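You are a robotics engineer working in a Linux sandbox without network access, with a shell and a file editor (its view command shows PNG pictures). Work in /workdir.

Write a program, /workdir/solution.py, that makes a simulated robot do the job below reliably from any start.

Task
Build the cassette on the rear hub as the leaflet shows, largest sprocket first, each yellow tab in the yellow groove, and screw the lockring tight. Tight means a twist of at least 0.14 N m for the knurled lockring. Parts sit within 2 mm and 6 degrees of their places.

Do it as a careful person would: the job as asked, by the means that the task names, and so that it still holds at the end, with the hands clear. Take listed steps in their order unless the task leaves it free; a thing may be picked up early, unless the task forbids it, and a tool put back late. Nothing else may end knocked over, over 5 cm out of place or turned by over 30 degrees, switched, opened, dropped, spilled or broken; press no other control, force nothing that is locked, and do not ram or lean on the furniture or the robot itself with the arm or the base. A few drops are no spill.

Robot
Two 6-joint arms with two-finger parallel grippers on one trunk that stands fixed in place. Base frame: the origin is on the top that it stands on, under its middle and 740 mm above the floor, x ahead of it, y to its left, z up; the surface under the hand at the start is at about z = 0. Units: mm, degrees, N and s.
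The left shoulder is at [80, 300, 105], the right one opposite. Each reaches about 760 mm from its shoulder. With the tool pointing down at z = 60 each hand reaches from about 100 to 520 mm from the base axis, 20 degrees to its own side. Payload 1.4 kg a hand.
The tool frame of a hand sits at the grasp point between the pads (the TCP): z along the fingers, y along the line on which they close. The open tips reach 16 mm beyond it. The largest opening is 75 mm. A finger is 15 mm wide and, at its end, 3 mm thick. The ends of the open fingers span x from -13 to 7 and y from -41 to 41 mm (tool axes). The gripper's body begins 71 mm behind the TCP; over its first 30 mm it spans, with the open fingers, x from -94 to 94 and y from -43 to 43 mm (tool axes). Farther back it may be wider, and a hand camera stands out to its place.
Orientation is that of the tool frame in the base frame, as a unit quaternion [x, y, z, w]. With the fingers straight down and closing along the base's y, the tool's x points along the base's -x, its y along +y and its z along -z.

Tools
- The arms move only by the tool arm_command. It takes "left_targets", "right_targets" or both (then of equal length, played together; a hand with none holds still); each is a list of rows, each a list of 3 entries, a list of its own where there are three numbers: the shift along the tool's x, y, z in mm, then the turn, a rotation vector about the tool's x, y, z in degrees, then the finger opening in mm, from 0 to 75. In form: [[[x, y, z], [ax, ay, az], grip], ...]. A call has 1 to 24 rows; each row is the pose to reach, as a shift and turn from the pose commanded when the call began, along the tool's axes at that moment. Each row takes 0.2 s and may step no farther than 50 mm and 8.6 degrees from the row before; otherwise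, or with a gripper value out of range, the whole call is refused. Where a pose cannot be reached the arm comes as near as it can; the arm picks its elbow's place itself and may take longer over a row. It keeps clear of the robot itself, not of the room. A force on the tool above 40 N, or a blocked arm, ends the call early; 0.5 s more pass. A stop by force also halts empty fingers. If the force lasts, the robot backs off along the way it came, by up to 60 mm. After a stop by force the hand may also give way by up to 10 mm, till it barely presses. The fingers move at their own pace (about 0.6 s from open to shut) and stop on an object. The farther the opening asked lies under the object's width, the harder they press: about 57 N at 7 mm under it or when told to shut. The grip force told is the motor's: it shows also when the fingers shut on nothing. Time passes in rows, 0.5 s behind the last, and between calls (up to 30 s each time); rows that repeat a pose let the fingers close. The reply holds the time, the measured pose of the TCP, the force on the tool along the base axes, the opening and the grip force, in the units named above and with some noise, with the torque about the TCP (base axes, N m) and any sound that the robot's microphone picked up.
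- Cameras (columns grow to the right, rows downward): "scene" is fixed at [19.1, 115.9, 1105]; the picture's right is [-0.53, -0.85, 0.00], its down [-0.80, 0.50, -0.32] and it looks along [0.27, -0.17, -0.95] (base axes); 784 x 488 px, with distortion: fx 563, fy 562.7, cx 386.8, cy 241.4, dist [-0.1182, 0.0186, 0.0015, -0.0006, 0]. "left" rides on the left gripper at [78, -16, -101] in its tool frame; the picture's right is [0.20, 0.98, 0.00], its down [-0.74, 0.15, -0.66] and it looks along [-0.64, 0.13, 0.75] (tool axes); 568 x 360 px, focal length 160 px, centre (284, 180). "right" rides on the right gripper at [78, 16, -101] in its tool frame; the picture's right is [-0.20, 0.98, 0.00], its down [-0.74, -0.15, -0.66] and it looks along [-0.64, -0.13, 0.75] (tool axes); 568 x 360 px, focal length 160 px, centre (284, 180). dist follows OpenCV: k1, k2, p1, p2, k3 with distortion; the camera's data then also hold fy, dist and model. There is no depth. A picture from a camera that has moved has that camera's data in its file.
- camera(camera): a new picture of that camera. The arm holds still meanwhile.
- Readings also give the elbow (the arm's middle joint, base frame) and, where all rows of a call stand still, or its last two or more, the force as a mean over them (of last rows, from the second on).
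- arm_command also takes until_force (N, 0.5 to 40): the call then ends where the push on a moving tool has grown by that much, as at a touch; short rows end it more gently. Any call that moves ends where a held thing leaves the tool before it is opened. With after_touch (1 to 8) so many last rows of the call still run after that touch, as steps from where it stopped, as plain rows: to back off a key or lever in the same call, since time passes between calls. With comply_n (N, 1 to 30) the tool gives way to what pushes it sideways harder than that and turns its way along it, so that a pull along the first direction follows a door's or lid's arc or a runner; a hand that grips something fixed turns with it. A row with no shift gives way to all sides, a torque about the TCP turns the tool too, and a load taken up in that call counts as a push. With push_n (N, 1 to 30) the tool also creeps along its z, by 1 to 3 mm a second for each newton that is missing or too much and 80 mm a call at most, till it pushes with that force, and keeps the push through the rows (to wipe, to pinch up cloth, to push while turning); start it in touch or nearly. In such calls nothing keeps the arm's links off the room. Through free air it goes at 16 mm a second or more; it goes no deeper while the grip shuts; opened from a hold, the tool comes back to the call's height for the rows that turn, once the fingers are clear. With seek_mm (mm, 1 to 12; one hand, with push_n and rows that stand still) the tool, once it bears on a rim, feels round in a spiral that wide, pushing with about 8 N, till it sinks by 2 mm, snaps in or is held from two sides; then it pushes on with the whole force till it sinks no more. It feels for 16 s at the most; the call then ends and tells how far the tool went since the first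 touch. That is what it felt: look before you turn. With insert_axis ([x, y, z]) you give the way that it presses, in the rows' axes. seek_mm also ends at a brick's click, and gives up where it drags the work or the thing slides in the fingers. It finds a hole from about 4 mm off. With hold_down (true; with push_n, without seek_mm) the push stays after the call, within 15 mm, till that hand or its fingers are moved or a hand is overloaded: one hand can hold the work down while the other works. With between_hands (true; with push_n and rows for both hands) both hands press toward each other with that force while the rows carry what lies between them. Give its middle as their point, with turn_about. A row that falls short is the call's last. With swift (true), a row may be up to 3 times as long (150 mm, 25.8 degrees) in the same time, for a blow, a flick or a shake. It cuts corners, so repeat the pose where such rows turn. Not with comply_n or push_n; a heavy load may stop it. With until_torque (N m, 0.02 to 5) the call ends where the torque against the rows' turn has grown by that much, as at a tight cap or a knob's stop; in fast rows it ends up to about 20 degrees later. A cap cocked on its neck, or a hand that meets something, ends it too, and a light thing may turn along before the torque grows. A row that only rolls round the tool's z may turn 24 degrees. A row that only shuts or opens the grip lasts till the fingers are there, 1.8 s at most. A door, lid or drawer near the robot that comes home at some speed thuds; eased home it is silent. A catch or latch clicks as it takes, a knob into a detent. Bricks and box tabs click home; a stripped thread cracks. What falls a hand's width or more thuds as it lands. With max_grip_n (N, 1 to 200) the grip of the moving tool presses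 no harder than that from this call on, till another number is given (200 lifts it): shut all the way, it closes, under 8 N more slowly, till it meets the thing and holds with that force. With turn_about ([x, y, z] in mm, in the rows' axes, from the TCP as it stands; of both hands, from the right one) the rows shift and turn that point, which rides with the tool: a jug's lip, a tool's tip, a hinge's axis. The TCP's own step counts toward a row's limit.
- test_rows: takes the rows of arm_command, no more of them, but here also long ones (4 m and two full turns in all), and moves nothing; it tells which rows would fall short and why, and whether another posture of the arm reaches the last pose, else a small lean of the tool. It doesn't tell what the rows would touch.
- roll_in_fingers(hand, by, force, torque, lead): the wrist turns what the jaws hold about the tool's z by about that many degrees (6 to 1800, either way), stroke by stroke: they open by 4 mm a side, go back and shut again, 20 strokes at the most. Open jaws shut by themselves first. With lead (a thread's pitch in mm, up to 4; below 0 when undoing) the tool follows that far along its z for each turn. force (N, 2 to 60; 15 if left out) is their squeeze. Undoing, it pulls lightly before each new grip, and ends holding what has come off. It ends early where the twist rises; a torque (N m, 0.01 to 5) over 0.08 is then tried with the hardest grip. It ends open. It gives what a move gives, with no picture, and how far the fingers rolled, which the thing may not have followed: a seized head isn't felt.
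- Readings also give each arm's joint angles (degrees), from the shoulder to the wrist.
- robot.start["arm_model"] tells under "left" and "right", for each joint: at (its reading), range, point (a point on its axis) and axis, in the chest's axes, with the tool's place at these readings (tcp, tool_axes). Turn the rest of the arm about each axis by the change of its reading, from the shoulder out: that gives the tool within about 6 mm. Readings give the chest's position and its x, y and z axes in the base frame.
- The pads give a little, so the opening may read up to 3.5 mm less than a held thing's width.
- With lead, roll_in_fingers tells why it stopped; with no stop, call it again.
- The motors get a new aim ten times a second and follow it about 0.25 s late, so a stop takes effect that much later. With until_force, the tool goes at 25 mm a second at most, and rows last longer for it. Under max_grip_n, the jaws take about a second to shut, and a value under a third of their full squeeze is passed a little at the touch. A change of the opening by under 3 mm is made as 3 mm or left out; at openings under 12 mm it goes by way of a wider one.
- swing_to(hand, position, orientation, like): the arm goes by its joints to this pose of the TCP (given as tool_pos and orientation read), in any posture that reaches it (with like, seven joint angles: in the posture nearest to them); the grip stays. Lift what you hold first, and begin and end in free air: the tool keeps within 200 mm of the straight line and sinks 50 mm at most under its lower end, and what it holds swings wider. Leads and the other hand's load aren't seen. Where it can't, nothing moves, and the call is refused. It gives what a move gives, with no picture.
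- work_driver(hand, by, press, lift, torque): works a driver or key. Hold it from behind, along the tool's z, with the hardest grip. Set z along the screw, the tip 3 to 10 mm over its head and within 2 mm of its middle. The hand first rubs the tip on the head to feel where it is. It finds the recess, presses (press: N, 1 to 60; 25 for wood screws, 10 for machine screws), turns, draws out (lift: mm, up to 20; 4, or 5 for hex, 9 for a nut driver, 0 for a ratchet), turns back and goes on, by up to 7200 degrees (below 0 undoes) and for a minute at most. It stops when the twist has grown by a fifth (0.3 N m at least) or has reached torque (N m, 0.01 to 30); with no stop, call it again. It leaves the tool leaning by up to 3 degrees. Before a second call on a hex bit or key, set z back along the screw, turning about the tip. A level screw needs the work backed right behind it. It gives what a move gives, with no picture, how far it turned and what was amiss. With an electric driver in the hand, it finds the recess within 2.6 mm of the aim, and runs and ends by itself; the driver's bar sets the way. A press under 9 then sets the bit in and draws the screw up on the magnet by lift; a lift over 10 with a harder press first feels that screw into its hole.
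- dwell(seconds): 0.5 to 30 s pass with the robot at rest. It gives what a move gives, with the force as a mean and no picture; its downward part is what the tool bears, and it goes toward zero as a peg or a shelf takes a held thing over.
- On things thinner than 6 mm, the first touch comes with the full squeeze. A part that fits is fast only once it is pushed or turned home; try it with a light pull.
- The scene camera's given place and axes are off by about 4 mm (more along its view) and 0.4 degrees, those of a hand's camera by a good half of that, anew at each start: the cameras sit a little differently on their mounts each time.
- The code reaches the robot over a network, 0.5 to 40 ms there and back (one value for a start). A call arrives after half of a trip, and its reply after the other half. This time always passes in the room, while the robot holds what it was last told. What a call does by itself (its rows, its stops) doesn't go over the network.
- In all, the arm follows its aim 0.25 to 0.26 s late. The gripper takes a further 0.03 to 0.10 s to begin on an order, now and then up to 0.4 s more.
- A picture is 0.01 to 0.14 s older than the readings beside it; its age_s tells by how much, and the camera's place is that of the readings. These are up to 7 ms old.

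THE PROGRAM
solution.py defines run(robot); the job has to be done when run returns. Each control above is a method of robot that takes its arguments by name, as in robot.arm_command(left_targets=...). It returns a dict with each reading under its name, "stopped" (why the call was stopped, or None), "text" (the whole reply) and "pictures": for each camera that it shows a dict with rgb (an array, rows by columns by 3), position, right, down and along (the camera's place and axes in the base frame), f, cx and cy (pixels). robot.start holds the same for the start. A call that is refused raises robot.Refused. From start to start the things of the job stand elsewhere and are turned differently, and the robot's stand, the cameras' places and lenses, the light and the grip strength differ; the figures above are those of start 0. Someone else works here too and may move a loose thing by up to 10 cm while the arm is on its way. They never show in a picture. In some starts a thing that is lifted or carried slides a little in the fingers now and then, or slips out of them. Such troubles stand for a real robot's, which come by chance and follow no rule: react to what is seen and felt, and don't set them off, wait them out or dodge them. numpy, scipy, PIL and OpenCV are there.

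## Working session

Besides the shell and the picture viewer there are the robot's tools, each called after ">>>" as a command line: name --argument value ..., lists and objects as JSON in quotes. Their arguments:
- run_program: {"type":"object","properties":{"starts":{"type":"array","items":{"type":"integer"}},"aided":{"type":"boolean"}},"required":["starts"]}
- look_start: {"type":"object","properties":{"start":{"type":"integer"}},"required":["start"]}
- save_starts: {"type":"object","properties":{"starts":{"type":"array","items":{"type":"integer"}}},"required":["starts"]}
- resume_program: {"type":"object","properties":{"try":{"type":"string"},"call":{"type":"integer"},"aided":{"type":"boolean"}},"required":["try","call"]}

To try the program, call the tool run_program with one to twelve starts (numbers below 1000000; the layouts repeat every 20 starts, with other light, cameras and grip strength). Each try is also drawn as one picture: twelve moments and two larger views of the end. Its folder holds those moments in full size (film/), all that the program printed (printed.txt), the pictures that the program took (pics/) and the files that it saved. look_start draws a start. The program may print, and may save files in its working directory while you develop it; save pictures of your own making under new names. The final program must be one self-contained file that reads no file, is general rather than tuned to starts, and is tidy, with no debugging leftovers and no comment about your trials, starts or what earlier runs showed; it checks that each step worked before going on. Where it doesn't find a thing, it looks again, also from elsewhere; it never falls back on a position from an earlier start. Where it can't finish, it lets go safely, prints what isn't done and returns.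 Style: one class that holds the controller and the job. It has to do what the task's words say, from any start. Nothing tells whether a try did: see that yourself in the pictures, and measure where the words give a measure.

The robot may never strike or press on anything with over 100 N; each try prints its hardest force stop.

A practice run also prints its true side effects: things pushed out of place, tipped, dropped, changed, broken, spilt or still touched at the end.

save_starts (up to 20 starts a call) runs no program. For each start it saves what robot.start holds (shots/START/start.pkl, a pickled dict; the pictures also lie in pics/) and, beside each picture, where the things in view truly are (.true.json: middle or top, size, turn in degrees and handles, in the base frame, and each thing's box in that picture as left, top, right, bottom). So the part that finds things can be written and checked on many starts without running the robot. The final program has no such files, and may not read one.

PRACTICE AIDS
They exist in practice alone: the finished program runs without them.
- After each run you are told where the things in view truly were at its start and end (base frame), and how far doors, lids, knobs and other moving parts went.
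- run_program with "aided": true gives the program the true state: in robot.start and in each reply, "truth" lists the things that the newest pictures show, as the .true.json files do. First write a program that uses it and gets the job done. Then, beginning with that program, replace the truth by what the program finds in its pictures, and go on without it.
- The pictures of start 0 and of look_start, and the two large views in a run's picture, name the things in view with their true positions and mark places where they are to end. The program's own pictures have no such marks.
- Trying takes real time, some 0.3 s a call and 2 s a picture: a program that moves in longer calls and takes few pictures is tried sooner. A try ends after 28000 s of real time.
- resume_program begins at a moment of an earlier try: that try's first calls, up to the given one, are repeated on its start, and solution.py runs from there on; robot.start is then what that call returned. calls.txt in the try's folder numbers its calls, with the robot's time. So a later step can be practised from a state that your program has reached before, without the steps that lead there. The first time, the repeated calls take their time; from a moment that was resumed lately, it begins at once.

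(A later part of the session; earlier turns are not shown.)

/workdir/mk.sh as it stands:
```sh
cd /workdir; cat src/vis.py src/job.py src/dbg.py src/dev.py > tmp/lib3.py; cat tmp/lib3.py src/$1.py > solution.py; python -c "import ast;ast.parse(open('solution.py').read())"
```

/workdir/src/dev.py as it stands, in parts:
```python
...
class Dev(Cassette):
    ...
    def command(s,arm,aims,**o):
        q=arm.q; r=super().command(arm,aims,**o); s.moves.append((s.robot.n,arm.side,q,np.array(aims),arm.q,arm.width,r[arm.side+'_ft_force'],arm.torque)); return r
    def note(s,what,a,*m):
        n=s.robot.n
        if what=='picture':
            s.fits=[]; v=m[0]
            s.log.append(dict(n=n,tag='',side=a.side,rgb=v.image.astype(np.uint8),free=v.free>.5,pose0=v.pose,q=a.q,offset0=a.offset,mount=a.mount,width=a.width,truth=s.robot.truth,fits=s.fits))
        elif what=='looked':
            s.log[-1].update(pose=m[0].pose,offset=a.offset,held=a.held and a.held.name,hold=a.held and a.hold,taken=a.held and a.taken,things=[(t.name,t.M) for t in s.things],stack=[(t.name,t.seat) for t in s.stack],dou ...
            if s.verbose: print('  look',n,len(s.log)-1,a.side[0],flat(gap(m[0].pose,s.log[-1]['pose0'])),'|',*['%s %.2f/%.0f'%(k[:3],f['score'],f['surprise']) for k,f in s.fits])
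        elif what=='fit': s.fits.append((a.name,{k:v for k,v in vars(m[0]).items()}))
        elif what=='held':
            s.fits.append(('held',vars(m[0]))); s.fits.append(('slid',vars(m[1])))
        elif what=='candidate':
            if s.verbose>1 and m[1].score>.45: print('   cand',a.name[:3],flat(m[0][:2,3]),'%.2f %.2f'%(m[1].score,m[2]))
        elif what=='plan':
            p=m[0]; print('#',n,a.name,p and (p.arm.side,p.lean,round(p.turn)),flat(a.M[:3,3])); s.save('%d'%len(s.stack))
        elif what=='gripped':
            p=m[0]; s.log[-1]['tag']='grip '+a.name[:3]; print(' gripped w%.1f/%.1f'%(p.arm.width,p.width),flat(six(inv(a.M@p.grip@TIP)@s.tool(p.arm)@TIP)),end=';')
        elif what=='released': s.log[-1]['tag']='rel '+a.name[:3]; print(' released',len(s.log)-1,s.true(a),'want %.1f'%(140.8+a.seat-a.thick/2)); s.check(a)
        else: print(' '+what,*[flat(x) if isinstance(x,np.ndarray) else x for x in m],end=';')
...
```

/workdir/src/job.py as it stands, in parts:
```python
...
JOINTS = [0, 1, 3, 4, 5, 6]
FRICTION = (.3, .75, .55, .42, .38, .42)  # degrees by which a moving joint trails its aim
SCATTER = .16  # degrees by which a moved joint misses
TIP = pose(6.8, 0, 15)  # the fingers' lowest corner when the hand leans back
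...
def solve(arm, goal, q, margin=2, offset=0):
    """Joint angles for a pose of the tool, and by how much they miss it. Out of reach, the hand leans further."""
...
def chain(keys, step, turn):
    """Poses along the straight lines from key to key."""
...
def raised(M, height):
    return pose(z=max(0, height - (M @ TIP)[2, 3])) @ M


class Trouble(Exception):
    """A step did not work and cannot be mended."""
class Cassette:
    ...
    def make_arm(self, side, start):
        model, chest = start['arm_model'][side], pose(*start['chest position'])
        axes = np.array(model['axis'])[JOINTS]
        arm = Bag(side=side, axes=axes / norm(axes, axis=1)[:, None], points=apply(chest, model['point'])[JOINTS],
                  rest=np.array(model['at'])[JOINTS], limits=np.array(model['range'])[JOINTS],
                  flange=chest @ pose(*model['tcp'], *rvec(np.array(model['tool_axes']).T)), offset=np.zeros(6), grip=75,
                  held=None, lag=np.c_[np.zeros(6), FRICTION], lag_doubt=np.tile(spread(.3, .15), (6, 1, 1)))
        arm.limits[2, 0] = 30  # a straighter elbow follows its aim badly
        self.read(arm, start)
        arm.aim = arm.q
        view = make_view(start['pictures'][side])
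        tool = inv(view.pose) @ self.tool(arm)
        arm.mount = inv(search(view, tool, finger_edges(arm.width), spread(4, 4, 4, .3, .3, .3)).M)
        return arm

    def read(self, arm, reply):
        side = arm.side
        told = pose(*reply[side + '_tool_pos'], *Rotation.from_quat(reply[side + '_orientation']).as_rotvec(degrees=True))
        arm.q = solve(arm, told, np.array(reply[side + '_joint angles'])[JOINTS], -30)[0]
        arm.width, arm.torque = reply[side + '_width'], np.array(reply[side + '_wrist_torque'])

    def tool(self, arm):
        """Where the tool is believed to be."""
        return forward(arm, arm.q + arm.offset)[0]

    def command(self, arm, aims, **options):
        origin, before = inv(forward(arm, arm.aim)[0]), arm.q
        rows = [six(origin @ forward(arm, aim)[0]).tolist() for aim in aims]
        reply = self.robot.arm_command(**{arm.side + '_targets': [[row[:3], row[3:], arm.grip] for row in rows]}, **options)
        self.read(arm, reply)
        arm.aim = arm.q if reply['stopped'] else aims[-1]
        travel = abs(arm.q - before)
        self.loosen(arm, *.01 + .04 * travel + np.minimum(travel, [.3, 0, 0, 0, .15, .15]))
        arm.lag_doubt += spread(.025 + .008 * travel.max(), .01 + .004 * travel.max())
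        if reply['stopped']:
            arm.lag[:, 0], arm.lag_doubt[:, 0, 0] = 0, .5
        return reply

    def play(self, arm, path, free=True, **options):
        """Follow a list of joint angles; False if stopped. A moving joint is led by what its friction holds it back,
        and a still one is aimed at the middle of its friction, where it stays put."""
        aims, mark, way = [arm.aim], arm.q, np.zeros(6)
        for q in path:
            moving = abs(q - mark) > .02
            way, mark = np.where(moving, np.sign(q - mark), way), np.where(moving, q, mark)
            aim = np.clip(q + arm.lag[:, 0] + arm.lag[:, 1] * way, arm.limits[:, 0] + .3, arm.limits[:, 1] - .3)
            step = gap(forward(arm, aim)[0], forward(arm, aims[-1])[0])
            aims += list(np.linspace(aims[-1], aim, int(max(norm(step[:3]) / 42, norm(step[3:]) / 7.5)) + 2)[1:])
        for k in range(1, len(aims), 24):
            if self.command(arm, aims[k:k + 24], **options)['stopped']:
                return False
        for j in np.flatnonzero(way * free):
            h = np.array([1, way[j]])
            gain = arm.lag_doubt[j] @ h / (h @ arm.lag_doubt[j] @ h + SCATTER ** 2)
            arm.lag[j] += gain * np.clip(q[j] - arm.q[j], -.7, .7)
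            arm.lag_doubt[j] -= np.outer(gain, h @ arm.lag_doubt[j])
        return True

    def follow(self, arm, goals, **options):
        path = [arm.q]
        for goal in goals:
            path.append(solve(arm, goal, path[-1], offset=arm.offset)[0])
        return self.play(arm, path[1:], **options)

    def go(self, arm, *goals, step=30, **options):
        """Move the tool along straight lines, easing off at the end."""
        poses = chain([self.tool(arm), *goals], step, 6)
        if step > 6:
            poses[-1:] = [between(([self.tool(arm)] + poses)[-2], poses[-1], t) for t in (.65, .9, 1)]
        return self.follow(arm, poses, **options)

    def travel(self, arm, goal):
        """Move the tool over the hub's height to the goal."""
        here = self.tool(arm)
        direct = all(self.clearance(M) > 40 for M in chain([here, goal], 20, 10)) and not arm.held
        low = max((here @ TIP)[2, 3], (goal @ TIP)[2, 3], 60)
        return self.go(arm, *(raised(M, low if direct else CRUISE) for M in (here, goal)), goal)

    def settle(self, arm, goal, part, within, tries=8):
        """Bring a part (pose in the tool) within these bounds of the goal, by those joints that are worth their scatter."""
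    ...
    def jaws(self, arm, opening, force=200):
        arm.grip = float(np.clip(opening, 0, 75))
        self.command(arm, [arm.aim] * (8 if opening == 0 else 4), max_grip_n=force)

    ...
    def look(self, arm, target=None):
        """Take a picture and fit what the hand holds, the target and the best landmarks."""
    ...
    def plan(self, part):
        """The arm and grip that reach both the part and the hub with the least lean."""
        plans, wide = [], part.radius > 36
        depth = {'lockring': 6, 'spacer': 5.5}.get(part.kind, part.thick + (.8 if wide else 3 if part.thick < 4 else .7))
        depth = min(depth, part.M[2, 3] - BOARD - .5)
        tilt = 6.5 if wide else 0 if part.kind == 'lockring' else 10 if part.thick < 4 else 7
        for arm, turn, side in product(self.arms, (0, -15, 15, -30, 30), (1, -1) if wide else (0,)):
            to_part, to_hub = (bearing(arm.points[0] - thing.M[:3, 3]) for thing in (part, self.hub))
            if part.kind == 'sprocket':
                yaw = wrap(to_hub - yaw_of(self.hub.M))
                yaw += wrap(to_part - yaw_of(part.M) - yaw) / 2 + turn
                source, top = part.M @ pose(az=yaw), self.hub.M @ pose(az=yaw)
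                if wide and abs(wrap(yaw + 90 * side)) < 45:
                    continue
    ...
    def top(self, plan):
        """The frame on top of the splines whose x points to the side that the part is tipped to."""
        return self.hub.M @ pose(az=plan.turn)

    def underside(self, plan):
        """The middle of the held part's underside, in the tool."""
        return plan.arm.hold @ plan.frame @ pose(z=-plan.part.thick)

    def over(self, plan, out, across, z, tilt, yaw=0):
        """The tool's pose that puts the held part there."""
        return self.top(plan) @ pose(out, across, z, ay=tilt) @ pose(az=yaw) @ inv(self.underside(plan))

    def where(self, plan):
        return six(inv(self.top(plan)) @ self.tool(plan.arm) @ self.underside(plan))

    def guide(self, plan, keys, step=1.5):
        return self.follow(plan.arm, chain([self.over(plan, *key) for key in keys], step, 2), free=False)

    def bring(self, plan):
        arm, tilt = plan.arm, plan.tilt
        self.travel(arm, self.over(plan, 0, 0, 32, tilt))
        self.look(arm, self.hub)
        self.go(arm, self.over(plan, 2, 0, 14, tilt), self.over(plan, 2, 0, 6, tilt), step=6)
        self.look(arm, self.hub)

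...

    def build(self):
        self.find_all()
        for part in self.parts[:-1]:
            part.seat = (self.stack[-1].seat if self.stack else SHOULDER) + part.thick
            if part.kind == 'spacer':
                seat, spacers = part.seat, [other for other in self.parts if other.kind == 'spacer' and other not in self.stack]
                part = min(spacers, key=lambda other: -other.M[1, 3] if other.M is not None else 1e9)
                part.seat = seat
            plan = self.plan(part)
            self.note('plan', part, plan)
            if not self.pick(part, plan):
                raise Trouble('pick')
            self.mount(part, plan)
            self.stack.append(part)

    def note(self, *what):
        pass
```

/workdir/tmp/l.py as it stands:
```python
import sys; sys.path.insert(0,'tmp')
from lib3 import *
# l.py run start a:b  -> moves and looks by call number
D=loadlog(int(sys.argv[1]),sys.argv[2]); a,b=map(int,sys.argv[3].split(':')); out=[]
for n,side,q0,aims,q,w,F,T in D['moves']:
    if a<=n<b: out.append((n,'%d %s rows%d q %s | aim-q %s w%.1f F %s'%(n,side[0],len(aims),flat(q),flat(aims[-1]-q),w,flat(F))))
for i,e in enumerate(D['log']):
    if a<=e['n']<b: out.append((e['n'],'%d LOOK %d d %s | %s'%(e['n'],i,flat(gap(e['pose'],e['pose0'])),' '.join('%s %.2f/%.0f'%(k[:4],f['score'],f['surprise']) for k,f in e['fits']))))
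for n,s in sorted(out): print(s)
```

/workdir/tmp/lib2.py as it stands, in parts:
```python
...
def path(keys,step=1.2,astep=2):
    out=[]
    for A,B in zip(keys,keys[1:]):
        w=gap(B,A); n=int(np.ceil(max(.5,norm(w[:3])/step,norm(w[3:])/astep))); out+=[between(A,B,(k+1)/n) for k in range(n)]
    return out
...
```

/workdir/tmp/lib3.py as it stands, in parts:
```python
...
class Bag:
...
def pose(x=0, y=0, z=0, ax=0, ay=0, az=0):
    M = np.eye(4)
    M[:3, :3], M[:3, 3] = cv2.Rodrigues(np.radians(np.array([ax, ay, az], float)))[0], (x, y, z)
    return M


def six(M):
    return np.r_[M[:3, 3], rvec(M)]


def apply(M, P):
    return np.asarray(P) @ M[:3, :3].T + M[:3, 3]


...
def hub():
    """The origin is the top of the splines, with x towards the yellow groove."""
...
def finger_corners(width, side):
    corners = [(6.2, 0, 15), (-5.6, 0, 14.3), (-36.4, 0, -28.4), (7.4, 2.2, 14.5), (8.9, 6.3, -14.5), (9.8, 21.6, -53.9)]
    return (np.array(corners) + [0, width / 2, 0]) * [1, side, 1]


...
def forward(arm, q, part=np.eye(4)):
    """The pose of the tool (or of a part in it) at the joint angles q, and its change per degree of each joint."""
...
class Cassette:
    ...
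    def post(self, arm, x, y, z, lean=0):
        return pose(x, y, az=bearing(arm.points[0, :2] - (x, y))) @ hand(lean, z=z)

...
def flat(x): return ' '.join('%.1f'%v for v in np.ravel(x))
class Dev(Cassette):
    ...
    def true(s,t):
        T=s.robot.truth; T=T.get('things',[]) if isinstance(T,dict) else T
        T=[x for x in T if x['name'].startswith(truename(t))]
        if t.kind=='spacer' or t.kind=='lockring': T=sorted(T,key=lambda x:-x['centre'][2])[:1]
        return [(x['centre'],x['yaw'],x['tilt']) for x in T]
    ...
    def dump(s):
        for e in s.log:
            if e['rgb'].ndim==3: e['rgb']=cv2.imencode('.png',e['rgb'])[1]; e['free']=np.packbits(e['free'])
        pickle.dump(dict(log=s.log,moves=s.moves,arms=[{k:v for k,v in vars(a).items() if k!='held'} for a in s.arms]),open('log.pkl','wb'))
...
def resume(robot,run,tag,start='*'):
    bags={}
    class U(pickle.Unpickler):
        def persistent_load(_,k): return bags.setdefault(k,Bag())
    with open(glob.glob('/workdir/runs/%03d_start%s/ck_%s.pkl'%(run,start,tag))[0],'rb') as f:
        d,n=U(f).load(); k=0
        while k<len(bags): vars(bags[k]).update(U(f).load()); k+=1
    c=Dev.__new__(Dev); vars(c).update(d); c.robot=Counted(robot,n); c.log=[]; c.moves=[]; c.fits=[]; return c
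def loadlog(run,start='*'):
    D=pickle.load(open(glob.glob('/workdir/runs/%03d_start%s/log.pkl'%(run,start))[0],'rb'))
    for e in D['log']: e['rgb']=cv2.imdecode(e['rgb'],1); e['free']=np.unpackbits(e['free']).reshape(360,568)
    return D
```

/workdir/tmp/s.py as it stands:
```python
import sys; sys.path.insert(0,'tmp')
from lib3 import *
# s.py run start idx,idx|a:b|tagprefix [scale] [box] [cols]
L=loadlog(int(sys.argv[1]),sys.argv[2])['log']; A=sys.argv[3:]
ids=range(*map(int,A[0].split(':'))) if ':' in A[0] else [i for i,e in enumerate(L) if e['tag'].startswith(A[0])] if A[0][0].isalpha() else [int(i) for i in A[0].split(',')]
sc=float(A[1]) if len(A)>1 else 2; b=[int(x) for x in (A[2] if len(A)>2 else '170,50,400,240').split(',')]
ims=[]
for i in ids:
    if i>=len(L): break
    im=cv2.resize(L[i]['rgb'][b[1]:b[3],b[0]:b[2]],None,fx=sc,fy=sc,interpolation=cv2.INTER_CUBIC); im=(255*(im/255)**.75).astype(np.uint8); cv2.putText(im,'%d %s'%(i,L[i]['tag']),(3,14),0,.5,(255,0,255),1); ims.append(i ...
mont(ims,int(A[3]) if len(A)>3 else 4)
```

>>> resume_program --try "runs/024_start2" --call 39 --aided true

```text
start 2: the program ran to its end; ended at 157 s after 58 calls; force stops 0; side effects: none; picture: runs/025_start2/film.png
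truly, at the start (base frame, mm): twenty eight tooth sprocket middle [425.0, 335.0, 17.0], turned -82.0 degrees; cassette spacer middle [226.0, 244.0, 17.0], turned -90.0 degrees; twenty six tooth sprocket middle [428.0, -298.0, 17.0], turned -104.0 degrees; cassette spacer middle [226.0, 169.0, 17.0], turned -90.0 degrees; twenty four tooth sprocket middle [435.0, 190.0, 17.0], turned -85.0 degrees; cassette spacer middle [226.0, 94.0, 17.0], turned -90.0 degrees; twenty two tooth sprocket middle [438.0, -160.0, 17.0], turned -73.0 degrees; cassette spacer middle [226.0, 19.0, 17.0], turned -90.0 degrees; twenty tooth sprocket middle [285.0, 350.0, 17.0], turned -99.0 degrees; cassette spacer middle [226.0, -56.0, 17.0], turned -90.0 degrees; eighteen tooth sprocket middle [295.0, -315.0, 17.0], turned -78.0 degrees; cassette spacer middle [226.0, -131.0, 17.0], turned -90.0 degrees; sixteen tooth sprocket middle [310.0, 235.0, 17.0], turned -96.0 degrees; cassette spacer middle [226.0, -206.0, 17.0], turned -90.0 degrees; fourteen tooth sprocket middle [320.0, -208.0, 17.0], turned -106.0 degrees; twelve tooth sprocket middle [320.0, 142.0, 18.0], turned -80.0 degrees
truly, at the end (base frame, mm): twenty eight tooth sprocket middle [350.0, 20.0, 106.0], turned -90.0 degrees; twenty six tooth sprocket middle [428.0, -298.0, 17.0], turned -104.0 degrees; cassette spacer middle [226.0, 169.0, 17.0], turned -90.0 degrees; twenty four tooth sprocket middle [435.0, 190.0, 17.0], turned -85.0 degrees; cassette spacer middle [226.0, 94.0, 17.0], turned -90.0 degrees; twenty two tooth sprocket middle [438.0, -160.0, 17.0], turned -73.0 degrees; cassette spacer middle [226.0, 19.0, 17.0], turned -90.0 degrees; twenty tooth sprocket middle [285.0, 350.0, 17.0], turned -99.0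 degrees; cassette spacer middle [226.0, -56.0, 17.0], turned -90.0 degrees; eighteen tooth sprocket middle [295.0, -315.0, 17.0], turned -78.0 degrees; cassette spacer middle [226.0, -131.0, 17.0], turned -90.0 degrees; sixteen tooth sprocket middle [310.0, 235.0, 17.0], turned -96.0 degrees; cassette spacer middle [226.0, -206.0, 17.0], turned -90.0 degrees; fourteen tooth sprocket middle [320.0, -208.0, 17.0], turned -106.0 degrees; twelve tooth sprocket middle [320.0, 142.0, 18.0], turned -80.0 degrees; knurled lockring middle [287.0, -101.0, 15.0], turned -19.0 degrees
 gripped w42.1/43.0 0.3 1.0 0.6 -0.8 -0.2 -1.2;S 55 tips -2.9 -3.3
a 10 0 2.5 0.0 6.1 0.1 9.8 0.1
  pull 2.0 -1.0 1.3 -0.3 8.9 0.5 | kin -1.0 0.1 0.7 F -0.8 3.4 0.7 [([353.0, 21.0, 143.0], -89.0, 9)]
  wiggle 0.7 0.9 1.3 -0.7 8.4 0.6 | kin 0.6 0.8 1.6 F 0.4 0.9 0.4 [([350.0, 21.0, 143.0], -89.0, 8)]
  lower 0.5 0.8 0.7 -0.0 5.7 0.2 | kin 0.3 1.0 0.2 F -1.6 5.5 -0.8 [([350.0, 21.0, 142.0], -90.0, 5)]
b 10 1.5 1.5 1.3 3.7 -0.1 9.5 0.2
  pull 1.4 1.0 0.3 -0.4 9.1 0.7 | kin -1.1 1.9 0.1 F -1.5 2.5 -1.2 [([351.0, 22.0, 142.0], -89.0, 9)]
  wiggle 1.3 0.9 0.7 -0.5 8.3 0.6 | kin 1.3 0.7 0.8 F 2.0 0.1 0.9 [([351.0, 21.0, 142.0], -89.0, 8)]
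  lower 0.7 0.9 0.4 0.1 5.6 0.6 | kin 0.7 0.9 0.5 F -0.7 2.1 -0.8 [([350.0, 21.0, 142.0], -89.0, 5)]
c 13 -1.5 1.9 -1.4 5.4 0.2 12.7 -0.2
  pull 2.5 -2.0 2.2 -0.8 11.8 0.4 | kin -0.7 -1.0 1.4 F -1.7 3.5 0.0 [([354.0, 21.0, 144.0], -89.0, 12)]
  wiggle 1.5 1.3 0.8 -0.3 11.2 0.4 | kin 1.9 1.2 1.1 F 1.9 1.1 2.0 [([351.0, 22.0, 142.0], -89.0, 11)]
  lower 1.2 1.0 0.1 -0.3 5.8 0.5 | kin 1.1 1.0 0.1 F -0.7 3.6 -0.7 [([351.0, 21.0, 142.0], -89.0, 6)]
d 8 0 2.2 -0.0 4.2 -0.0 8.1 -0.1
  pull 1.1 -0.1 0.8 -0.2 7.2 0.5 | kin -1.7 1.0 0.5 F -1.6 3.5 -0.7 [([351.0, 21.0, 143.0], -89.0, 7)]
  wiggle -0.3 0.8 -0.1 -0.0 6.6 0.6 | kin -0.5 0.6 0.4 F 2.6 0.7 -0.6 [([350.0, 20.0, 142.0], -89.0, 6)]
[([350.0, 20.0, 106.0], -90.0, 0)]
[([350.0, 20.0, 106.0], -90.0, 0)]
```

```bash
cd /workdir; cat > tmp/k1.py <<'E'
import sys; sys.path.insert(0,'tmp')
from lib3 import *
X=[];Y=[]
for run,st in((22,0),(24,0),(24,2),(25,2)):
    D=loadlog(run,st); A={a['side']:Bag(**a) for a in D['arms']}
    for n,side,q0,aims,q,w,F,T in D['moves']:
        J=forward(A[side],q)[1]
        tau=np.degrees(J[:3].T)@np.array(F)/1000+J[3:].T@T
        X.append(aims[-1]-q);Y.append(tau)
X=np.array(X);Y=np.array(Y)
for j in range(6):
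    p=np.polyfit(X[:,j],Y[:,j],1); print(j,'Nm/deg %.3f  Nm/rad %.0f'%(p[0],p[0]*57.3),'off %.2f'%p[1],'corr %.2f'%np.corrcoef(X[:,j],Y[:,j])[0,1],'sd x %.2f'%X[:,j].std())
E
python tmp/k1.py; python tmp/l.py 25 2 15:60 | cut -c1-170
```

```text
0 Nm/deg -0.476  Nm/rad -27 off -0.05 corr -0.55 sd x 0.28
1 Nm/deg -0.147  Nm/rad -8 off 0.17 corr -0.26 sd x 0.73
2 Nm/deg -0.506  Nm/rad -29 off 0.04 corr -0.61 sd x 0.59
3 Nm/deg 0.086  Nm/rad 5 off 0.14 corr 0.11 sd x 0.50
4 Nm/deg -0.169  Nm/rad -10 off 0.01 corr -0.58 sd x 0.42
5 Nm/deg -0.078  Nm/rad -4 off -0.00 corr -0.53 sd x 0.37
40 l rows8 q 0.1 15.8 95.7 55.7 85.8 -16.0 | aim-q -0.1 0.2 0.4 -0.4 -0.1 -0.1 w56.2 F 1.3 -0.2 1.5
41 LOOK 0 d -0.6 0.2 0.2 -0.1 0.2 0.0 | 28-t 0.91/0 24-t 0.90/1 16-t 0.92/1 12-t 0.74/1
42 l rows4 q 0.3 17.0 102.5 47.0 86.1 -15.7 | aim-q 0.1 0.5 0.4 -0.4 0.3 0.1 w56.2 F -0.2 0.3 0.1
43 LOOK 1 d 0.1 0.6 0.2 -0.0 0.1 0.2 | 28-t 0.89/1 24-t 0.86/0 16-t 0.87/1 12-t 0.63/1
44 l rows4 q 0.3 17.7 104.7 44.1 86.2 -15.8 | aim-q 0.1 0.6 0.2 -0.3 0.2 -0.1 w56.2 F 0.5 0.6 0.1
45 l rows1 q 0.1 17.7 104.7 44.0 85.6 -15.9 | aim-q -0.2 0.0 -0.2 0.0 -0.4 -0.4 w56.2 F -0.2 -0.2 -1.0
46 l rows1 q 0.2 17.7 104.7 44.0 85.5 -16.1 | aim-q -0.1 -0.0 -0.1 0.2 -0.4 -0.5 w56.2 F 0.2 0.3 0.2
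47 l rows1 q 0.4 17.7 104.9 43.9 85.9 -16.4 | aim-q -0.2 -0.0 0.2 0.0 0.0 -0.2 w56.2 F -0.4 -1.0 -0.8
48 l rows1 q 0.5 17.8 104.8 43.7 86.3 -15.9 | aim-q 0.2 -0.0 -0.1 -0.4 0.5 0.3 w56.2 F -2.2 -0.3 0.3
49 l rows8 q 0.6 17.8 104.8 43.7 86.5 -15.9 | aim-q 0.2 -0.1 -0.1 -0.4 0.2 0.3 w42.1 F 0.4 0.8 0.5
50 LOOK 2 d -0.1 0.1 -0.1 -0.0 0.0 0.0 | 28-t 0.87/1 24-t 0.89/1 16-t 0.83/0
51 l rows4 q 0.6 17.3 103.4 46.3 86.4 -15.9 | aim-q 0.0 -0.9 -1.6 1.0 0.1 -0.0 w42.1 F -0.4 0.3 -2.4
52 l rows20 q 44.9 31.4 48.1 84.5 86.2 22.9 | aim-q 0.1 -1.0 0.5 -0.9 0.1 0.4 w42.1 F 0.4 -0.8 0.0
53 LOOK 3 d -0.6 -1.7 -1.7 0.6 -0.1 -0.1 | held 0.66/0 slid 0.66/0 24-t 0.87/1 12-t 0.92/1 26-t 0.71/1 lock 1.00/2 14-t 0.87/0 18-t 0.77/2 hub 1.00/0
54 l rows5 q 44.5 27.8 60.2 75.4 86.3 22.8 | aim-q -0.4 -1.2 0.3 -0.6 0.1 -0.1 w42.1 F 1.7 -1.3 3.4
55 LOOK 4 d -1.5 -1.4 -0.1 -0.0 -0.0 -0.3 | held 0.74/0 slid 0.74/0 24-t 0.86/1 12-t 0.88/0 lock 1.00/3 26-t 0.70/1 14-t 0.84/0 18-t 0.72/1 hub 1.00/0
56 l rows2 q 43.8 27.7 59.1 76.3 86.2 22.8 | aim-q -0.3 -1.1 -0.6 -0.0 -0.2 -0.3 w42.1 F 1.5 -2.8 -0.1
57 LOOK 5 d -0.2 -0.3 -0.7 0.1 -0.1 0.0 | held 0.76/0 slid 0.76/0 24-t 0.86/0 12-t 0.91/1 lock 1.00/1 26-t 0.73/1 14-t 0.84/0 18-t 0.73/1 hub 1.00/0
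58 l rows1 q 43.8 27.8 59.4 76.1 86.0 22.7 | aim-q -0.1 0.7 0.2 -0.2 -0.3 0.2 w42.1 F 0.8 -0.8 0.4
59 l rows14 q 44.7 27.6 61.0 74.7 87.3 23.4 | aim-q 0.6 1.0 -0.4 -0.8 -0.6 1.1 w42.1 F -0.8 3.4 0.7
```

```bash
cd /workdir; python - <<'E'
s=open('src/job.py').read()
s=s.replace("""            way, mark = np.where(moving, np.sign(q - mark), way), np.where(moving, q, mark)
""","""            way, mark = np.where(moving, np.sign(q - mark), way), np.where(moving, q, mark)
            if not free:
                way = np.clip((q - arm.q) / .15, -1, 1)
""")
s=s.replace("""        return self.follow(plan.arm, chain([self.over(plan, *key) for key in keys], step, 2), free=False)""","""        return self.follow(plan.arm, chain([self.over(plan, *key) for key in keys], step, 2), free=False)""")
open('src/job.py','w').write(s)
E
cat > src/y3.py <<'E'
def run(robot):
    c=resume(robot,25,'S',2)
    try: test(c)
    finally: c.dump()
def test(c):
    plan=c.plan0; part=plan.part; arm=plan.arm
    def show(tag):
        k=c.where(plan); F=c.moves[-1][6]; c.look(arm,c.hub); print(' ',tag,flat(c.where(plan)),'| kin',flat(k[:3]),'F',flat(F),'e',flat(arm.aim-arm.q))
    wig=lambda o,z,t:[(o,a,z,t) for a in (0,3,-3,2,-2,0)]
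    for name,t,lat,z,p in [('a',10,.8,-2,-16),('b',10,2.3,-2,-16),('c',10,-.7,-2,-16),('d',10,-.7,-5,-16),('e',10,2.3,0,-12),('f',10,-.7,-2,-22)]:
        c.go(arm,c.over(plan,1.5,lat,6,t),step=4); c.look(arm,c.hub)
        c.settle(arm,c.top(plan)@pose(1.5,lat,5,ay=t),c.underside(plan),(1,.5,1.5,1.2,1.2,1)); print(name,t,lat,z,p,flat(c.where(plan)))
        c.guide(plan,[(1.5,lat,5,t),(1.5,lat,z,t)]); k=c.where(plan); print('  down',flat(k))
        c.guide(plan,[(1.5,lat,z,t),(p,lat,z,t)],2.5); show('pull')
        c.guide(plan,[(p,lat+a,z,t) for a in (0,3,-3,2,-2,0)],2.5); show('wiggle')
        if name!='f': c.guide(plan,[(p,0,z,t),(0,0,0,t),(0,0,6,t)],3)
    c.jaws(arm,arm.width+9); print(c.true(part)); arm.held=None
    c.guide(plan,[(p,0,z,t),(0,0,0,t)],3); print(c.true(part))
    c.go(arm,raised(c.tool(arm),c.hub.M[2,3]+22),step=8); c.look(arm,c.hub); print(c.true(part))
E
sh mk.sh y3
```

```text
(no output)
```

>>> resume_program --try "runs/025_start2" --call 55 --aided true

```text
start 2: the program ran to its end; ended at 171 s after 61 calls; force stops 0; side effects: none; picture: runs/026_start2/film.png
truly, at the start (base frame, mm): twenty eight tooth sprocket middle [425.0, 335.0, 17.0], turned -82.0 degrees; cassette spacer middle [226.0, 244.0, 17.0], turned -90.0 degrees; twenty six tooth sprocket middle [428.0, -298.0, 17.0], turned -104.0 degrees; cassette spacer middle [226.0, 169.0, 17.0], turned -90.0 degrees; twenty four tooth sprocket middle [435.0, 190.0, 17.0], turned -85.0 degrees; cassette spacer middle [226.0, 94.0, 17.0], turned -90.0 degrees; twenty two tooth sprocket middle [438.0, -160.0, 17.0], turned -73.0 degrees; cassette spacer middle [226.0, 19.0, 17.0], turned -90.0 degrees; twenty tooth sprocket middle [285.0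, 350.0, 17.0], turned -99.0 degrees; cassette spacer middle [226.0, -56.0, 17.0], turned -90.0 degrees; eighteen tooth sprocket middle [295.0, -315.0, 17.0], turned -78.0 degrees; cassette spacer middle [226.0, -131.0, 17.0], turned -90.0 degrees; sixteen tooth sprocket middle [310.0, 235.0, 17.0], turned -96.0 degrees; cassette spacer middle [226.0, -206.0, 17.0], turned -90.0 degrees; fourteen tooth sprocket middle [320.0, -208.0, 17.0], turned -106.0 degrees; twelve tooth sprocket middle [320.0, 142.0, 18.0], turned -80.0 degrees
truly, at the end (base frame, mm): twenty eight tooth sprocket middle [350.0, 20.0, 106.0], turned -90.0 degrees; cassette spacer middle [226.0, 244.0, 17.0], turned -90.0 degrees; twenty six tooth sprocket middle [428.0, -298.0, 17.0], turned -104.0 degrees; cassette spacer middle [226.0, 169.0, 17.0], turned -90.0 degrees; twenty four tooth sprocket middle [435.0, 190.0, 17.0], turned -85.0 degrees; cassette spacer middle [226.0, 94.0, 17.0], turned -90.0 degrees; twenty two tooth sprocket middle [438.0, -160.0, 17.0], turned -73.0 degrees; cassette spacer middle [226.0, 19.0, 17.0], turned -90.0 degrees; twenty tooth sprocket middle [285.0, 350.0, 17.0], turned -99.0 degrees; cassette spacer middle [226.0, -56.0, 17.0], turned -90.0 degrees; eighteen tooth sprocket middle [295.0, -315.0, 17.0], turned -78.0 degrees; cassette spacer middle [226.0, -131.0, 17.0], turned -90.0 degrees; sixteen tooth sprocket middle [310.0, 235.0, 17.0], turned -96.0 degrees; cassette spacer middle [226.0, -206.0, 17.0], turned -90.0 degrees; fourteen tooth sprocket middle [320.0, -208.0, 17.0], turned -106.0 degrees; twelve tooth sprocket middle [320.0, 142.0, 18.0], turned -80.0 degrees
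a 10 0.8 -2 -16 2.2 0.8 5.6 0.1 9.7 0.0
  down 1.5 1.2 0.6 -0.4 10.1 0.2
  pull 1.1 1.1 0.7 -0.1 7.8 1.2 | kin -2.0 1.9 0.6 F -1.6 4.0 -1.6 e 1.0 0.8 -1.2 -1.0 -1.4 1.1
  wiggle -0.4 0.9 0.2 0.0 7.3 1.0 | kin -0.6 1.1 0.2 F -0.9 5.0 -3.6 e 1.0 0.4 -0.6 -2.4 -2.3 1.0
b 10 2.3 -2 -16 1.2 2.0 5.8 -0.3 9.6 0.1
  down 1.9 1.1 0.5 -0.3 10.3 0.2
  pull 1.1 0.8 0.5 0.2 7.3 0.9 | kin -1.6 1.9 0.3 F -1.9 5.2 -3.2 e 0.9 0.0 0.2 -1.9 -1.8 1.3
  wiggle -0.4 0.9 0.0 -0.6 7.5 0.9 | kin -0.6 0.8 0.6 F 3.2 1.8 1.2 e 1.0 -0.4 -0.2 -1.3 -2.7 1.1
c 10 -0.7 -2 -16 0.9 -0.7 4.4 -0.1 9.5 -0.1
  down 1.3 -1.7 3.2 -0.9 10.2 0.0
  pull -0.8 -1.7 2.4 -0.5 8.1 0.7 | kin -3.5 -0.7 2.3 F 0.0 3.4 -2.4 e 0.9 1.1 -0.7 -0.7 -1.2 1.1
  wiggle -0.8 -1.5 2.2 -0.5 7.5 0.8 | kin -1.2 -1.5 2.3 F 0.6 2.2 4.0 e 0.9 0.8 0.2 -2.1 -2.6 1.1
d 10 -0.7 -5 -16 1.8 -0.5 4.8 0.1 9.9 0.1
  down 1.0 -1.3 2.6 -1.0 10.6 -0.2
  pull -0.8 -1.4 2.4 -0.8 8.3 0.7 | kin -3.3 -0.4 2.1 F -0.6 3.4 0.5 e 0.8 1.5 -0.7 -0.8 -1.4 1.0
  wiggle -0.7 -1.3 2.0 -0.8 7.7 0.8 | kin -1.4 -1.2 2.1 F -0.4 3.4 3.8 e 0.9 1.2 0.8 -2.2 -2.7 1.1
e 10 2.3 0 -12 1.8 2.0 4.2 0.4 9.9 0.0
  down 0.8 1.7 3.3 -0.7 10.3 -0.1
  pull -4.9 1.7 3.4 -0.7 9.3 0.5 | kin -5.6 2.1 3.4 F -1.4 2.2 -1.6 e 0.4 1.1 -1.0 0.1 -0.6 0.4
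  wiggle -5.8 1.3 3.4 -0.3 9.2 0.4 | kin -6.3 1.1 3.5 F 0.8 0.1 1.0 e 0.4 0.4 0.2 -1.2 -1.3 0.6
f 10 -0.7 -2 -22 1.3 -0.5 5.0 -0.1 10.2 -0.1
  down 1.9 -0.6 1.3 -0.1 10.0 0.0
  pull 0.7 0.5 0.8 0.1 6.8 0.9 | kin -2.9 1.8 0.8 F -0.5 4.1 -1.6 e 1.0 1.4 -1.6 -1.1 -2.2 1.4
  wiggle -0.4 0.8 -0.3 0.4 6.4 1.0 | kin -0.6 0.8 -0.2 F 1.0 2.8 0.9 e 1.2 0.8 -0.9 -2.5 -3.5 1.4
[([350.0, 20.0, 106.0], -90.0, 0)]
[([350.0, 20.0, 106.0], -90.0, 0)]
[([350.0, 20.0, 106.0], -90.0, 0)]
```

```bash
cd /workdir
python - <<'E'
s=open('src/job.py').read()
s=s.replace("""SCATTER = .16""","""PLAY = np.array([.17, 0, 0, 0, 0, 0])  # degrees by which a link can lie off its motor, either way
SCATTER = .16""")
s=s.replace("""        arm.q = solve(arm, told, np.array(reply[side + '_joint angles'])[JOINTS], -30)[0]
""","""        arm.motors = solve(arm, told, np.array(reply[side + '_joint angles'])[JOINTS], -30)[0]
        arm.q = np.clip(arm.q, arm.motors - PLAY, arm.motors + PLAY)
""")
s=s.replace("""        self.read(arm, start)
        arm.aim = arm.q
""","""        arm.q = arm.rest
        self.read(arm, start)
        arm.aim = arm.motors
""")
s=s.replace("""        self.read(arm, reply)
        arm.aim = arm.q if reply['stopped'] else aims[-1]
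""","""        for aim in aims:
            arm.q = np.clip(arm.q, aim - arm.lag @ [1, 1] - PLAY, aim - arm.lag @ [1, -1] + PLAY)
        self.read(arm, reply)
        arm.aim = arm.motors if reply['stopped'] else aims[-1]
""")
s=s.replace("np.minimum(travel, [.3, 0, 0, 0, .15, .15])","np.minimum(travel, [.15, 0, 0, 0, .15, .15])")
s=s.replace("""            aim = np.clip(q + arm.lag[:, 0] + arm.lag[:, 1] * way, arm.limits""","""            aim = q + arm.lag[:, 0] + (arm.lag[:, 1] + PLAY) * way + (arm.motors - arm.q) * (1 - abs(way))
            aim = np.clip(aim, arm.limits""")
s=s.replace("np.clip(q[j] - arm.q[j], -.7, .7)","np.clip(q[j] + PLAY[j] * way[j] - arm.motors[j], -.7, .7)")
s=s.replace("tilt = 6.5 if wide else 0 if part.kind == 'lockring' else 10 if part.thick < 4 else 7","tilt = 0 if part.kind == 'lockring' else 12 if part.thick < 4 else 8")
a=s.index("    def bring("); b=s.index("    def build(")
s=s[:a]+'''    def hook(self, plan, across):
        """Lower the tipped part till its bore's low side is outside the splines, and pull that side against them."""
        arm, tilt = plan.arm, plan.tilt
        q = solve(arm, self.over(plan, 1.8, across, 1, tilt), arm.q, offset=arm.offset)[0] + arm.offset
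        lift = np.eye(6)[1] / forward(arm, q, self.underside(plan))[1][2, 1]
        start = self.top(plan), forward(arm, q + 5 * lift, self.underside(plan))[0]
        self.go(arm, start[1] @ inv(self.underside(plan)), step=4)
        self.look(arm, self.hub)
        self.settle(arm, start[1], self.underside(plan), (.8, .45, 1.5, 1.5, 1.2, 1))
        self.note('start', plan.part, self.where(plan))
        self.play(arm, [arm.q - lift * (self.where(plan)[2] + 2.5) * k / 4 for k in range(1, 5)], free=False)
        if plan.wide:
            self.guide(plan, [(0, across, -2, tilt), (-16, across, -2, tilt)], 3)
            self.guide(plan, [(-16, across + a, -2.5, tilt - 2) for a in (0, 5, 5, -5, -5, 3, -3, 0)], 4)
        else:
            self.guide(plan, [(0, across, -3, tilt), (-6, across, -4, tilt)])
            self.guide(plan, [(-6, across + a, -5, t) for a, t in ((0, tilt), (3, tilt), (-3, tilt), (0, tilt * .7))] +
                       [(-5, across, -8, 0), (-1, across, -11, 0)], 2)
        self.look(arm, self.hub)
        self.note('hooked', plan.part, self.where(plan))
        return self.where(plan)

    def mount(self, part, plan):
        arm, across = plan.arm, 0
        self.travel(arm, self.over(plan, 0, 0, 32, plan.tilt))
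        self.look(arm, self.hub)
        self.go(arm, self.over(plan, 1, 0, 14, plan.tilt), step=10)
        for _ in range(5):
            out, aside, z, _, tilt, _ = self.hook(plan, across)
            tip = min(apply(inv(self.hub.M) @ self.tool(arm), [finger_corners(arm.width, s)[0] for s in (-1, 1)]).tolist(),
                      key=lambda p: norm(p[:2]))[2]
            self.note('tip', part, np.array([tip]))
            if (tip < 1.8 and abs(out) < 1.2) if plan.wide else z < -2:
                break
            across = np.clip(across - .6 * aside, -1.5, 1.5)
            self.guide(plan, [(out, aside, z, tilt), (0, aside, 6, plan.tilt)], 3)
        else:
            raise Trouble('hook')
        floor = part.seat - part.thick + plan.below
        if not plan.wide and floor < z - 3:
            self.go(arm, self.over(plan, 0, aside, floor + 1, 0), step=4, free=False)
        self.jaws(arm, arm.width + 9)
        arm.held = None
        self.go(arm, raised(self.tool(arm), self.hub.M[2, 3] + 22), step=8)
        self.look(arm, self.hub)
        self.note('released', part, plan)

'''+s[b:]
s=s.replace("""        start = self.top(plan), forward(arm, q + 5 * lift, self.underside(plan))[0]
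        self.go(arm, start[1] @ inv""","""        start = forward(arm, q + 5 * lift, self.underside(plan))[0]
        self.go(arm, start @ inv""").replace("self.settle(arm, start[1],","self.settle(arm, start,")
open('src/job.py','w').write(s)
s=open('src/dev.py').read()
s=s.replace("q=arm.q; r=super().command(arm,aims,**o); s.moves.append((s.robot.n,arm.side,q,np.array(aims),arm.q,","q=arm.motors; r=super().command(arm,aims,**o); s.moves.append((s.robot.n,arm.side,q,np.array(aims),arm.motors,")
s=s.replace("q=a.q,offset0","q=a.q,motors=a.motors,offset0")
open('src/dev.py','w').write(s)
E
sh mk.sh y2
```

```text
(no output)
```

>>> run_program --starts '[2]' --aided true

```text
start 2: the program ran to its end; ended at 152 s after 91 calls; force stops 0; side effects: none; picture: runs/027_start2/film.png
truly, at the start (base frame, mm): twenty eight tooth sprocket middle [425.0, 335.0, 17.0], turned -82.0 degrees; cassette spacer middle [226.0, 244.0, 17.0], turned -90.0 degrees; twenty six tooth sprocket middle [428.0, -298.0, 17.0], turned -104.0 degrees; cassette spacer middle [226.0, 169.0, 17.0], turned -90.0 degrees; twenty four tooth sprocket middle [435.0, 190.0, 17.0], turned -85.0 degrees; cassette spacer middle [226.0, 94.0, 17.0], turned -90.0 degrees; twenty two tooth sprocket middle [438.0, -160.0, 17.0], turned -73.0 degrees; cassette spacer middle [226.0, 19.0, 17.0], turned -90.0 degrees; twenty tooth sprocket middle [285.0, 350.0, 17.0], turned -99.0 degrees; cassette spacer middle [226.0, -56.0, 17.0], turned -90.0 degrees; eighteen tooth sprocket middle [295.0, -315.0, 17.0], turned -78.0 degrees; cassette spacer middle [226.0, -131.0, 17.0], turned -90.0 degrees; sixteen tooth sprocket middle [310.0, 235.0, 17.0], turned -96.0 degrees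; cassette spacer middle [226.0, -206.0, 17.0], turned -90.0 degrees; fourteen tooth sprocket middle [320.0, -208.0, 17.0], turned -106.0 degrees; twelve tooth sprocket middle [320.0, 142.0, 18.0], turned -80.0 degrees
truly, at the end (base frame, mm): twenty eight tooth sprocket middle [350.0, 20.0, 106.0], turned -90.0 degrees; cassette spacer middle [226.0, 244.0, 17.0], turned -90.0 degrees; twenty six tooth sprocket middle [428.0, -298.0, 17.0], turned -104.0 degrees; cassette spacer middle [226.0, 169.0, 17.0], turned -90.0 degrees; twenty four tooth sprocket middle [435.0, 190.0, 17.0], turned -85.0 degrees; cassette spacer middle [226.0, 94.0, 17.0], turned -90.0 degrees; twenty two tooth sprocket middle [438.0, -160.0, 17.0], turned -73.0 degrees; cassette spacer middle [226.0, 19.0, 17.0], turned -90.0 degrees; twenty tooth sprocket middle [285.0, 350.0, 17.0], turned -99.0 degrees; cassette spacer middle [226.0, -56.0, 17.0], turned -90.0 degrees; eighteen tooth sprocket middle [295.0, -315.0, 17.0], turned -78.0 degrees; cassette spacer middle [226.0, -131.0, 17.0], turned -90.0 degrees; sixteen tooth sprocket middle [310.0, 235.0, 17.0], turned -96.0 degrees; cassette spacer middle [226.0, -206.0, 17.0], turned -90.0 degrees; fourteen tooth sprocket middle [320.0, -208.0, 17.0], turned -106.0 degrees; twelve tooth sprocket middle [320.0, 142.0, 18.0], turned -80.0 degrees
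# 39 28-tooth sprocket ('left', 14, -113) 422.6 333.0 17.8
 gripped w41.8/43.0 -0.4 1.0 1.0 -1.3 -0.1 -2.1; start 2.9 0.9 6.7 -1.1 12.1 -0.0; hooked -0.6 1.1 0.2 0.1 7.2 1.2; tip 1.1; released 17 [([350.0, 20.0, 106.0], -90.0, 0)] want 106.0
# 66 spacer ('left', 14, -44) 224.4 242.9 18.5
 gripped w0.0/40.5 -10.9 -1.3 -38.9 0.3 -0.3 -0.0; start 141.7 -76.3 6.2 0.1 5.7 14.8; hooked 113.6 -67.0 -5.2 0.9 -4.8 12.6; tip 32.6; released 24 [([226.0, 244.0, 17.0], -90.0, 0)] want 108.2
TROUBLE not seated
```

```bash
cd /workdir; python tmp/l.py 27 2 66:80 | cut -c1-170; python tmp/s.py 27 2 17:21 1.2 60,0,500,300 2
```

```text
66 LOOK 17 d -0.8 -0.7 0.1 -0.2 0.1 -0.1 | hub 0.57/1 24-t 0.84/0 12-t 0.92/0 26-t 0.69/2 lock 1.00/0 14-t 0.88/1
67 l rows18 q 18.3 -25.2 133.1 58.1 88.8 -1.7 | aim-q -0.1 0.5 0.4 -0.4 -0.2 0.0 w53.6 F 0.1 0.0 1.0
68 LOOK 18 d -0.3 -1.3 1.1 -0.6 -0.6 -0.2 | 20-t 0.86/0 16-t 0.75/2 spac 1.00/1 spac 0.95/1 spac 0.81/1
69 l rows4 q 18.1 -25.1 135.1 56.0 88.7 -1.8 | aim-q -0.1 2.1 6.5 -7.6 0.6 -0.6 w53.6 F 0.0 -1.2 1.0
70 LOOK 19 d -0.2 -0.1 0.2 -0.0 0.1 -0.1 | 20-t 0.84/1 16-t 0.78/0 spac 1.00/0 spac 0.95/0 spac 0.81/0
71 l rows11 q 18.2 -24.8 135.3 55.8 89.0 -1.4 | aim-q -0.4 3.0 9.1 -11.1 0.8 -0.8 w53.6 F -0.2 -0.1 0.9
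72 l rows8 q 18.0 -24.7 135.4 55.6 88.9 -1.6 | aim-q -0.1 2.9 8.9 -11.0 0.9 -0.5 w0.0 F 0.5 0.3 0.1
73 LOOK 20 d 0.1 0.0 0.2 -0.0 0.1 -0.1 | 20-t 0.84/0 spac 1.00/0 12-t 0.70/2 spac 0.94/2 spac 0.84/1
74 l rows5 q 18.0 -25.1 122.0 68.4 88.8 -1.5 | aim-q 0.0 -0.7 9.6 -8.9 0.4 -0.2 w0.0 F 0.4 0.2 -1.3
75 l rows16 q 17.6 -19.2 97.4 87.2 88.7 -1.7 | aim-q 26.4 37.1 -33.9 -13.6 0.0 -0.4 w0.0 F -1.3 0.1 -1.0
76 LOOK 21 d -0.1 -0.1 -0.9 0.1 0.0 0.1 | held 0.02/0 slid 0.04/0 20-t 0.90/0 12-t 0.74/1 16-t 0.89/0 24-t 0.73/0 hub 0.92/2
77 l rows24 q 17.1 -19.2 97.4 87.4 88.6 -1.8 | aim-q 24.4 25.8 -17.4 -17.5 1.1 2.8 w0.0 F -1.4 0.0 -1.8
78 l rows8 q 22.5 -12.8 96.6 79.2 88.0 -1.7 | aim-q 22.2 29.2 -26.6 -11.7 1.0 -0.3 w0.0 F -1.3 0.9 -0.8
79 l rows24 q 10.9 -18.9 96.6 87.2 88.0 -6.6 | aim-q 24.6 17.1 -7.0 -16.8 1.9 8.2 w0.0 F 0.5 -0.9 1.4
```

View /workdir/tmp/a.png

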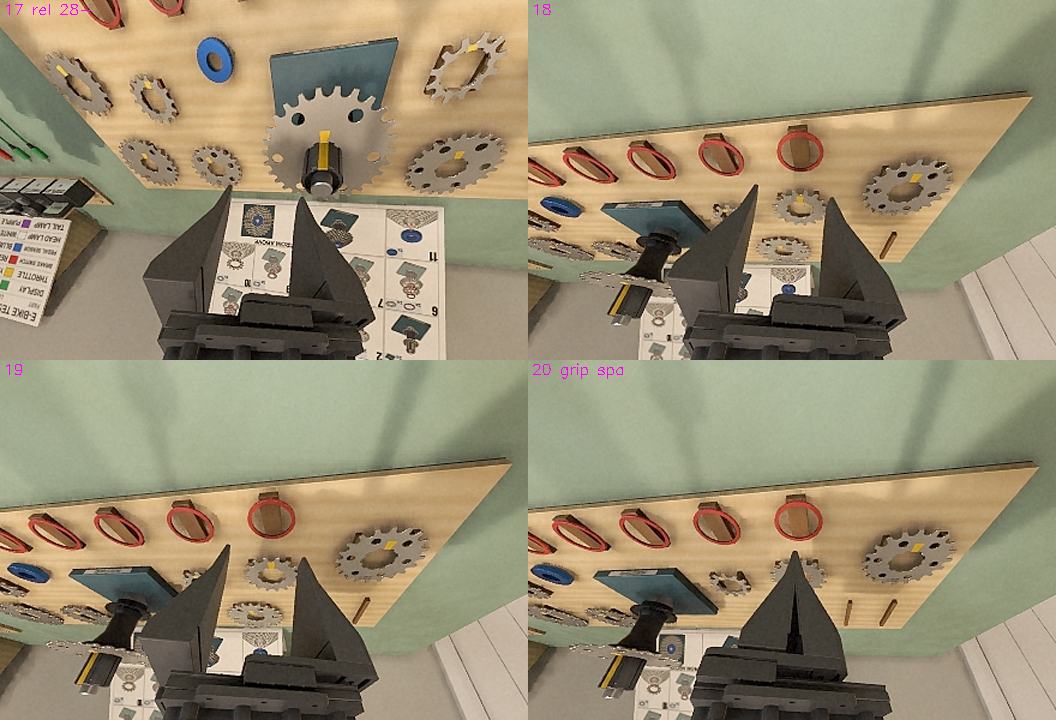

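```bash
cd /workdir; cat > src/y4.py <<'E'
def run(robot):
    c=resume(robot,27,'1',2); arm=c.arms[0]
    def test(goal):
        row=six(inv(forward(arm,arm.aim)[0])@goal).tolist()
        return c.robot.r.test_rows(left_targets=[[row[:3],row[3:],50]])
    c.travel(arm,c.post(arm,280,290,70,14))
    r=test(c.post(arm,225,245,13,14)); print(r)
    r=test(c.post(arm,325,245,13,14)); print(r)
    ok=r['text']
    for z in (13,70,185):
      for lean in (0,7,14,22,30):
        out=[]
        for R in (130,160,190,220,250,280):
            g=c.post(arm,60+R,300,z,lean); t=test(g)['text']; q,m=solve(arm,g,arm.rest)
            out.append('%s%d'%('.' if 'short' not in t or t==ok else 'X',q[2]))
        print(z,lean,*out)
    c.go(arm,c.post(arm,225,245,13,14)); print(c.robot.last['text'])
E
sh mk.sh y4
```

```text
(no output)
```

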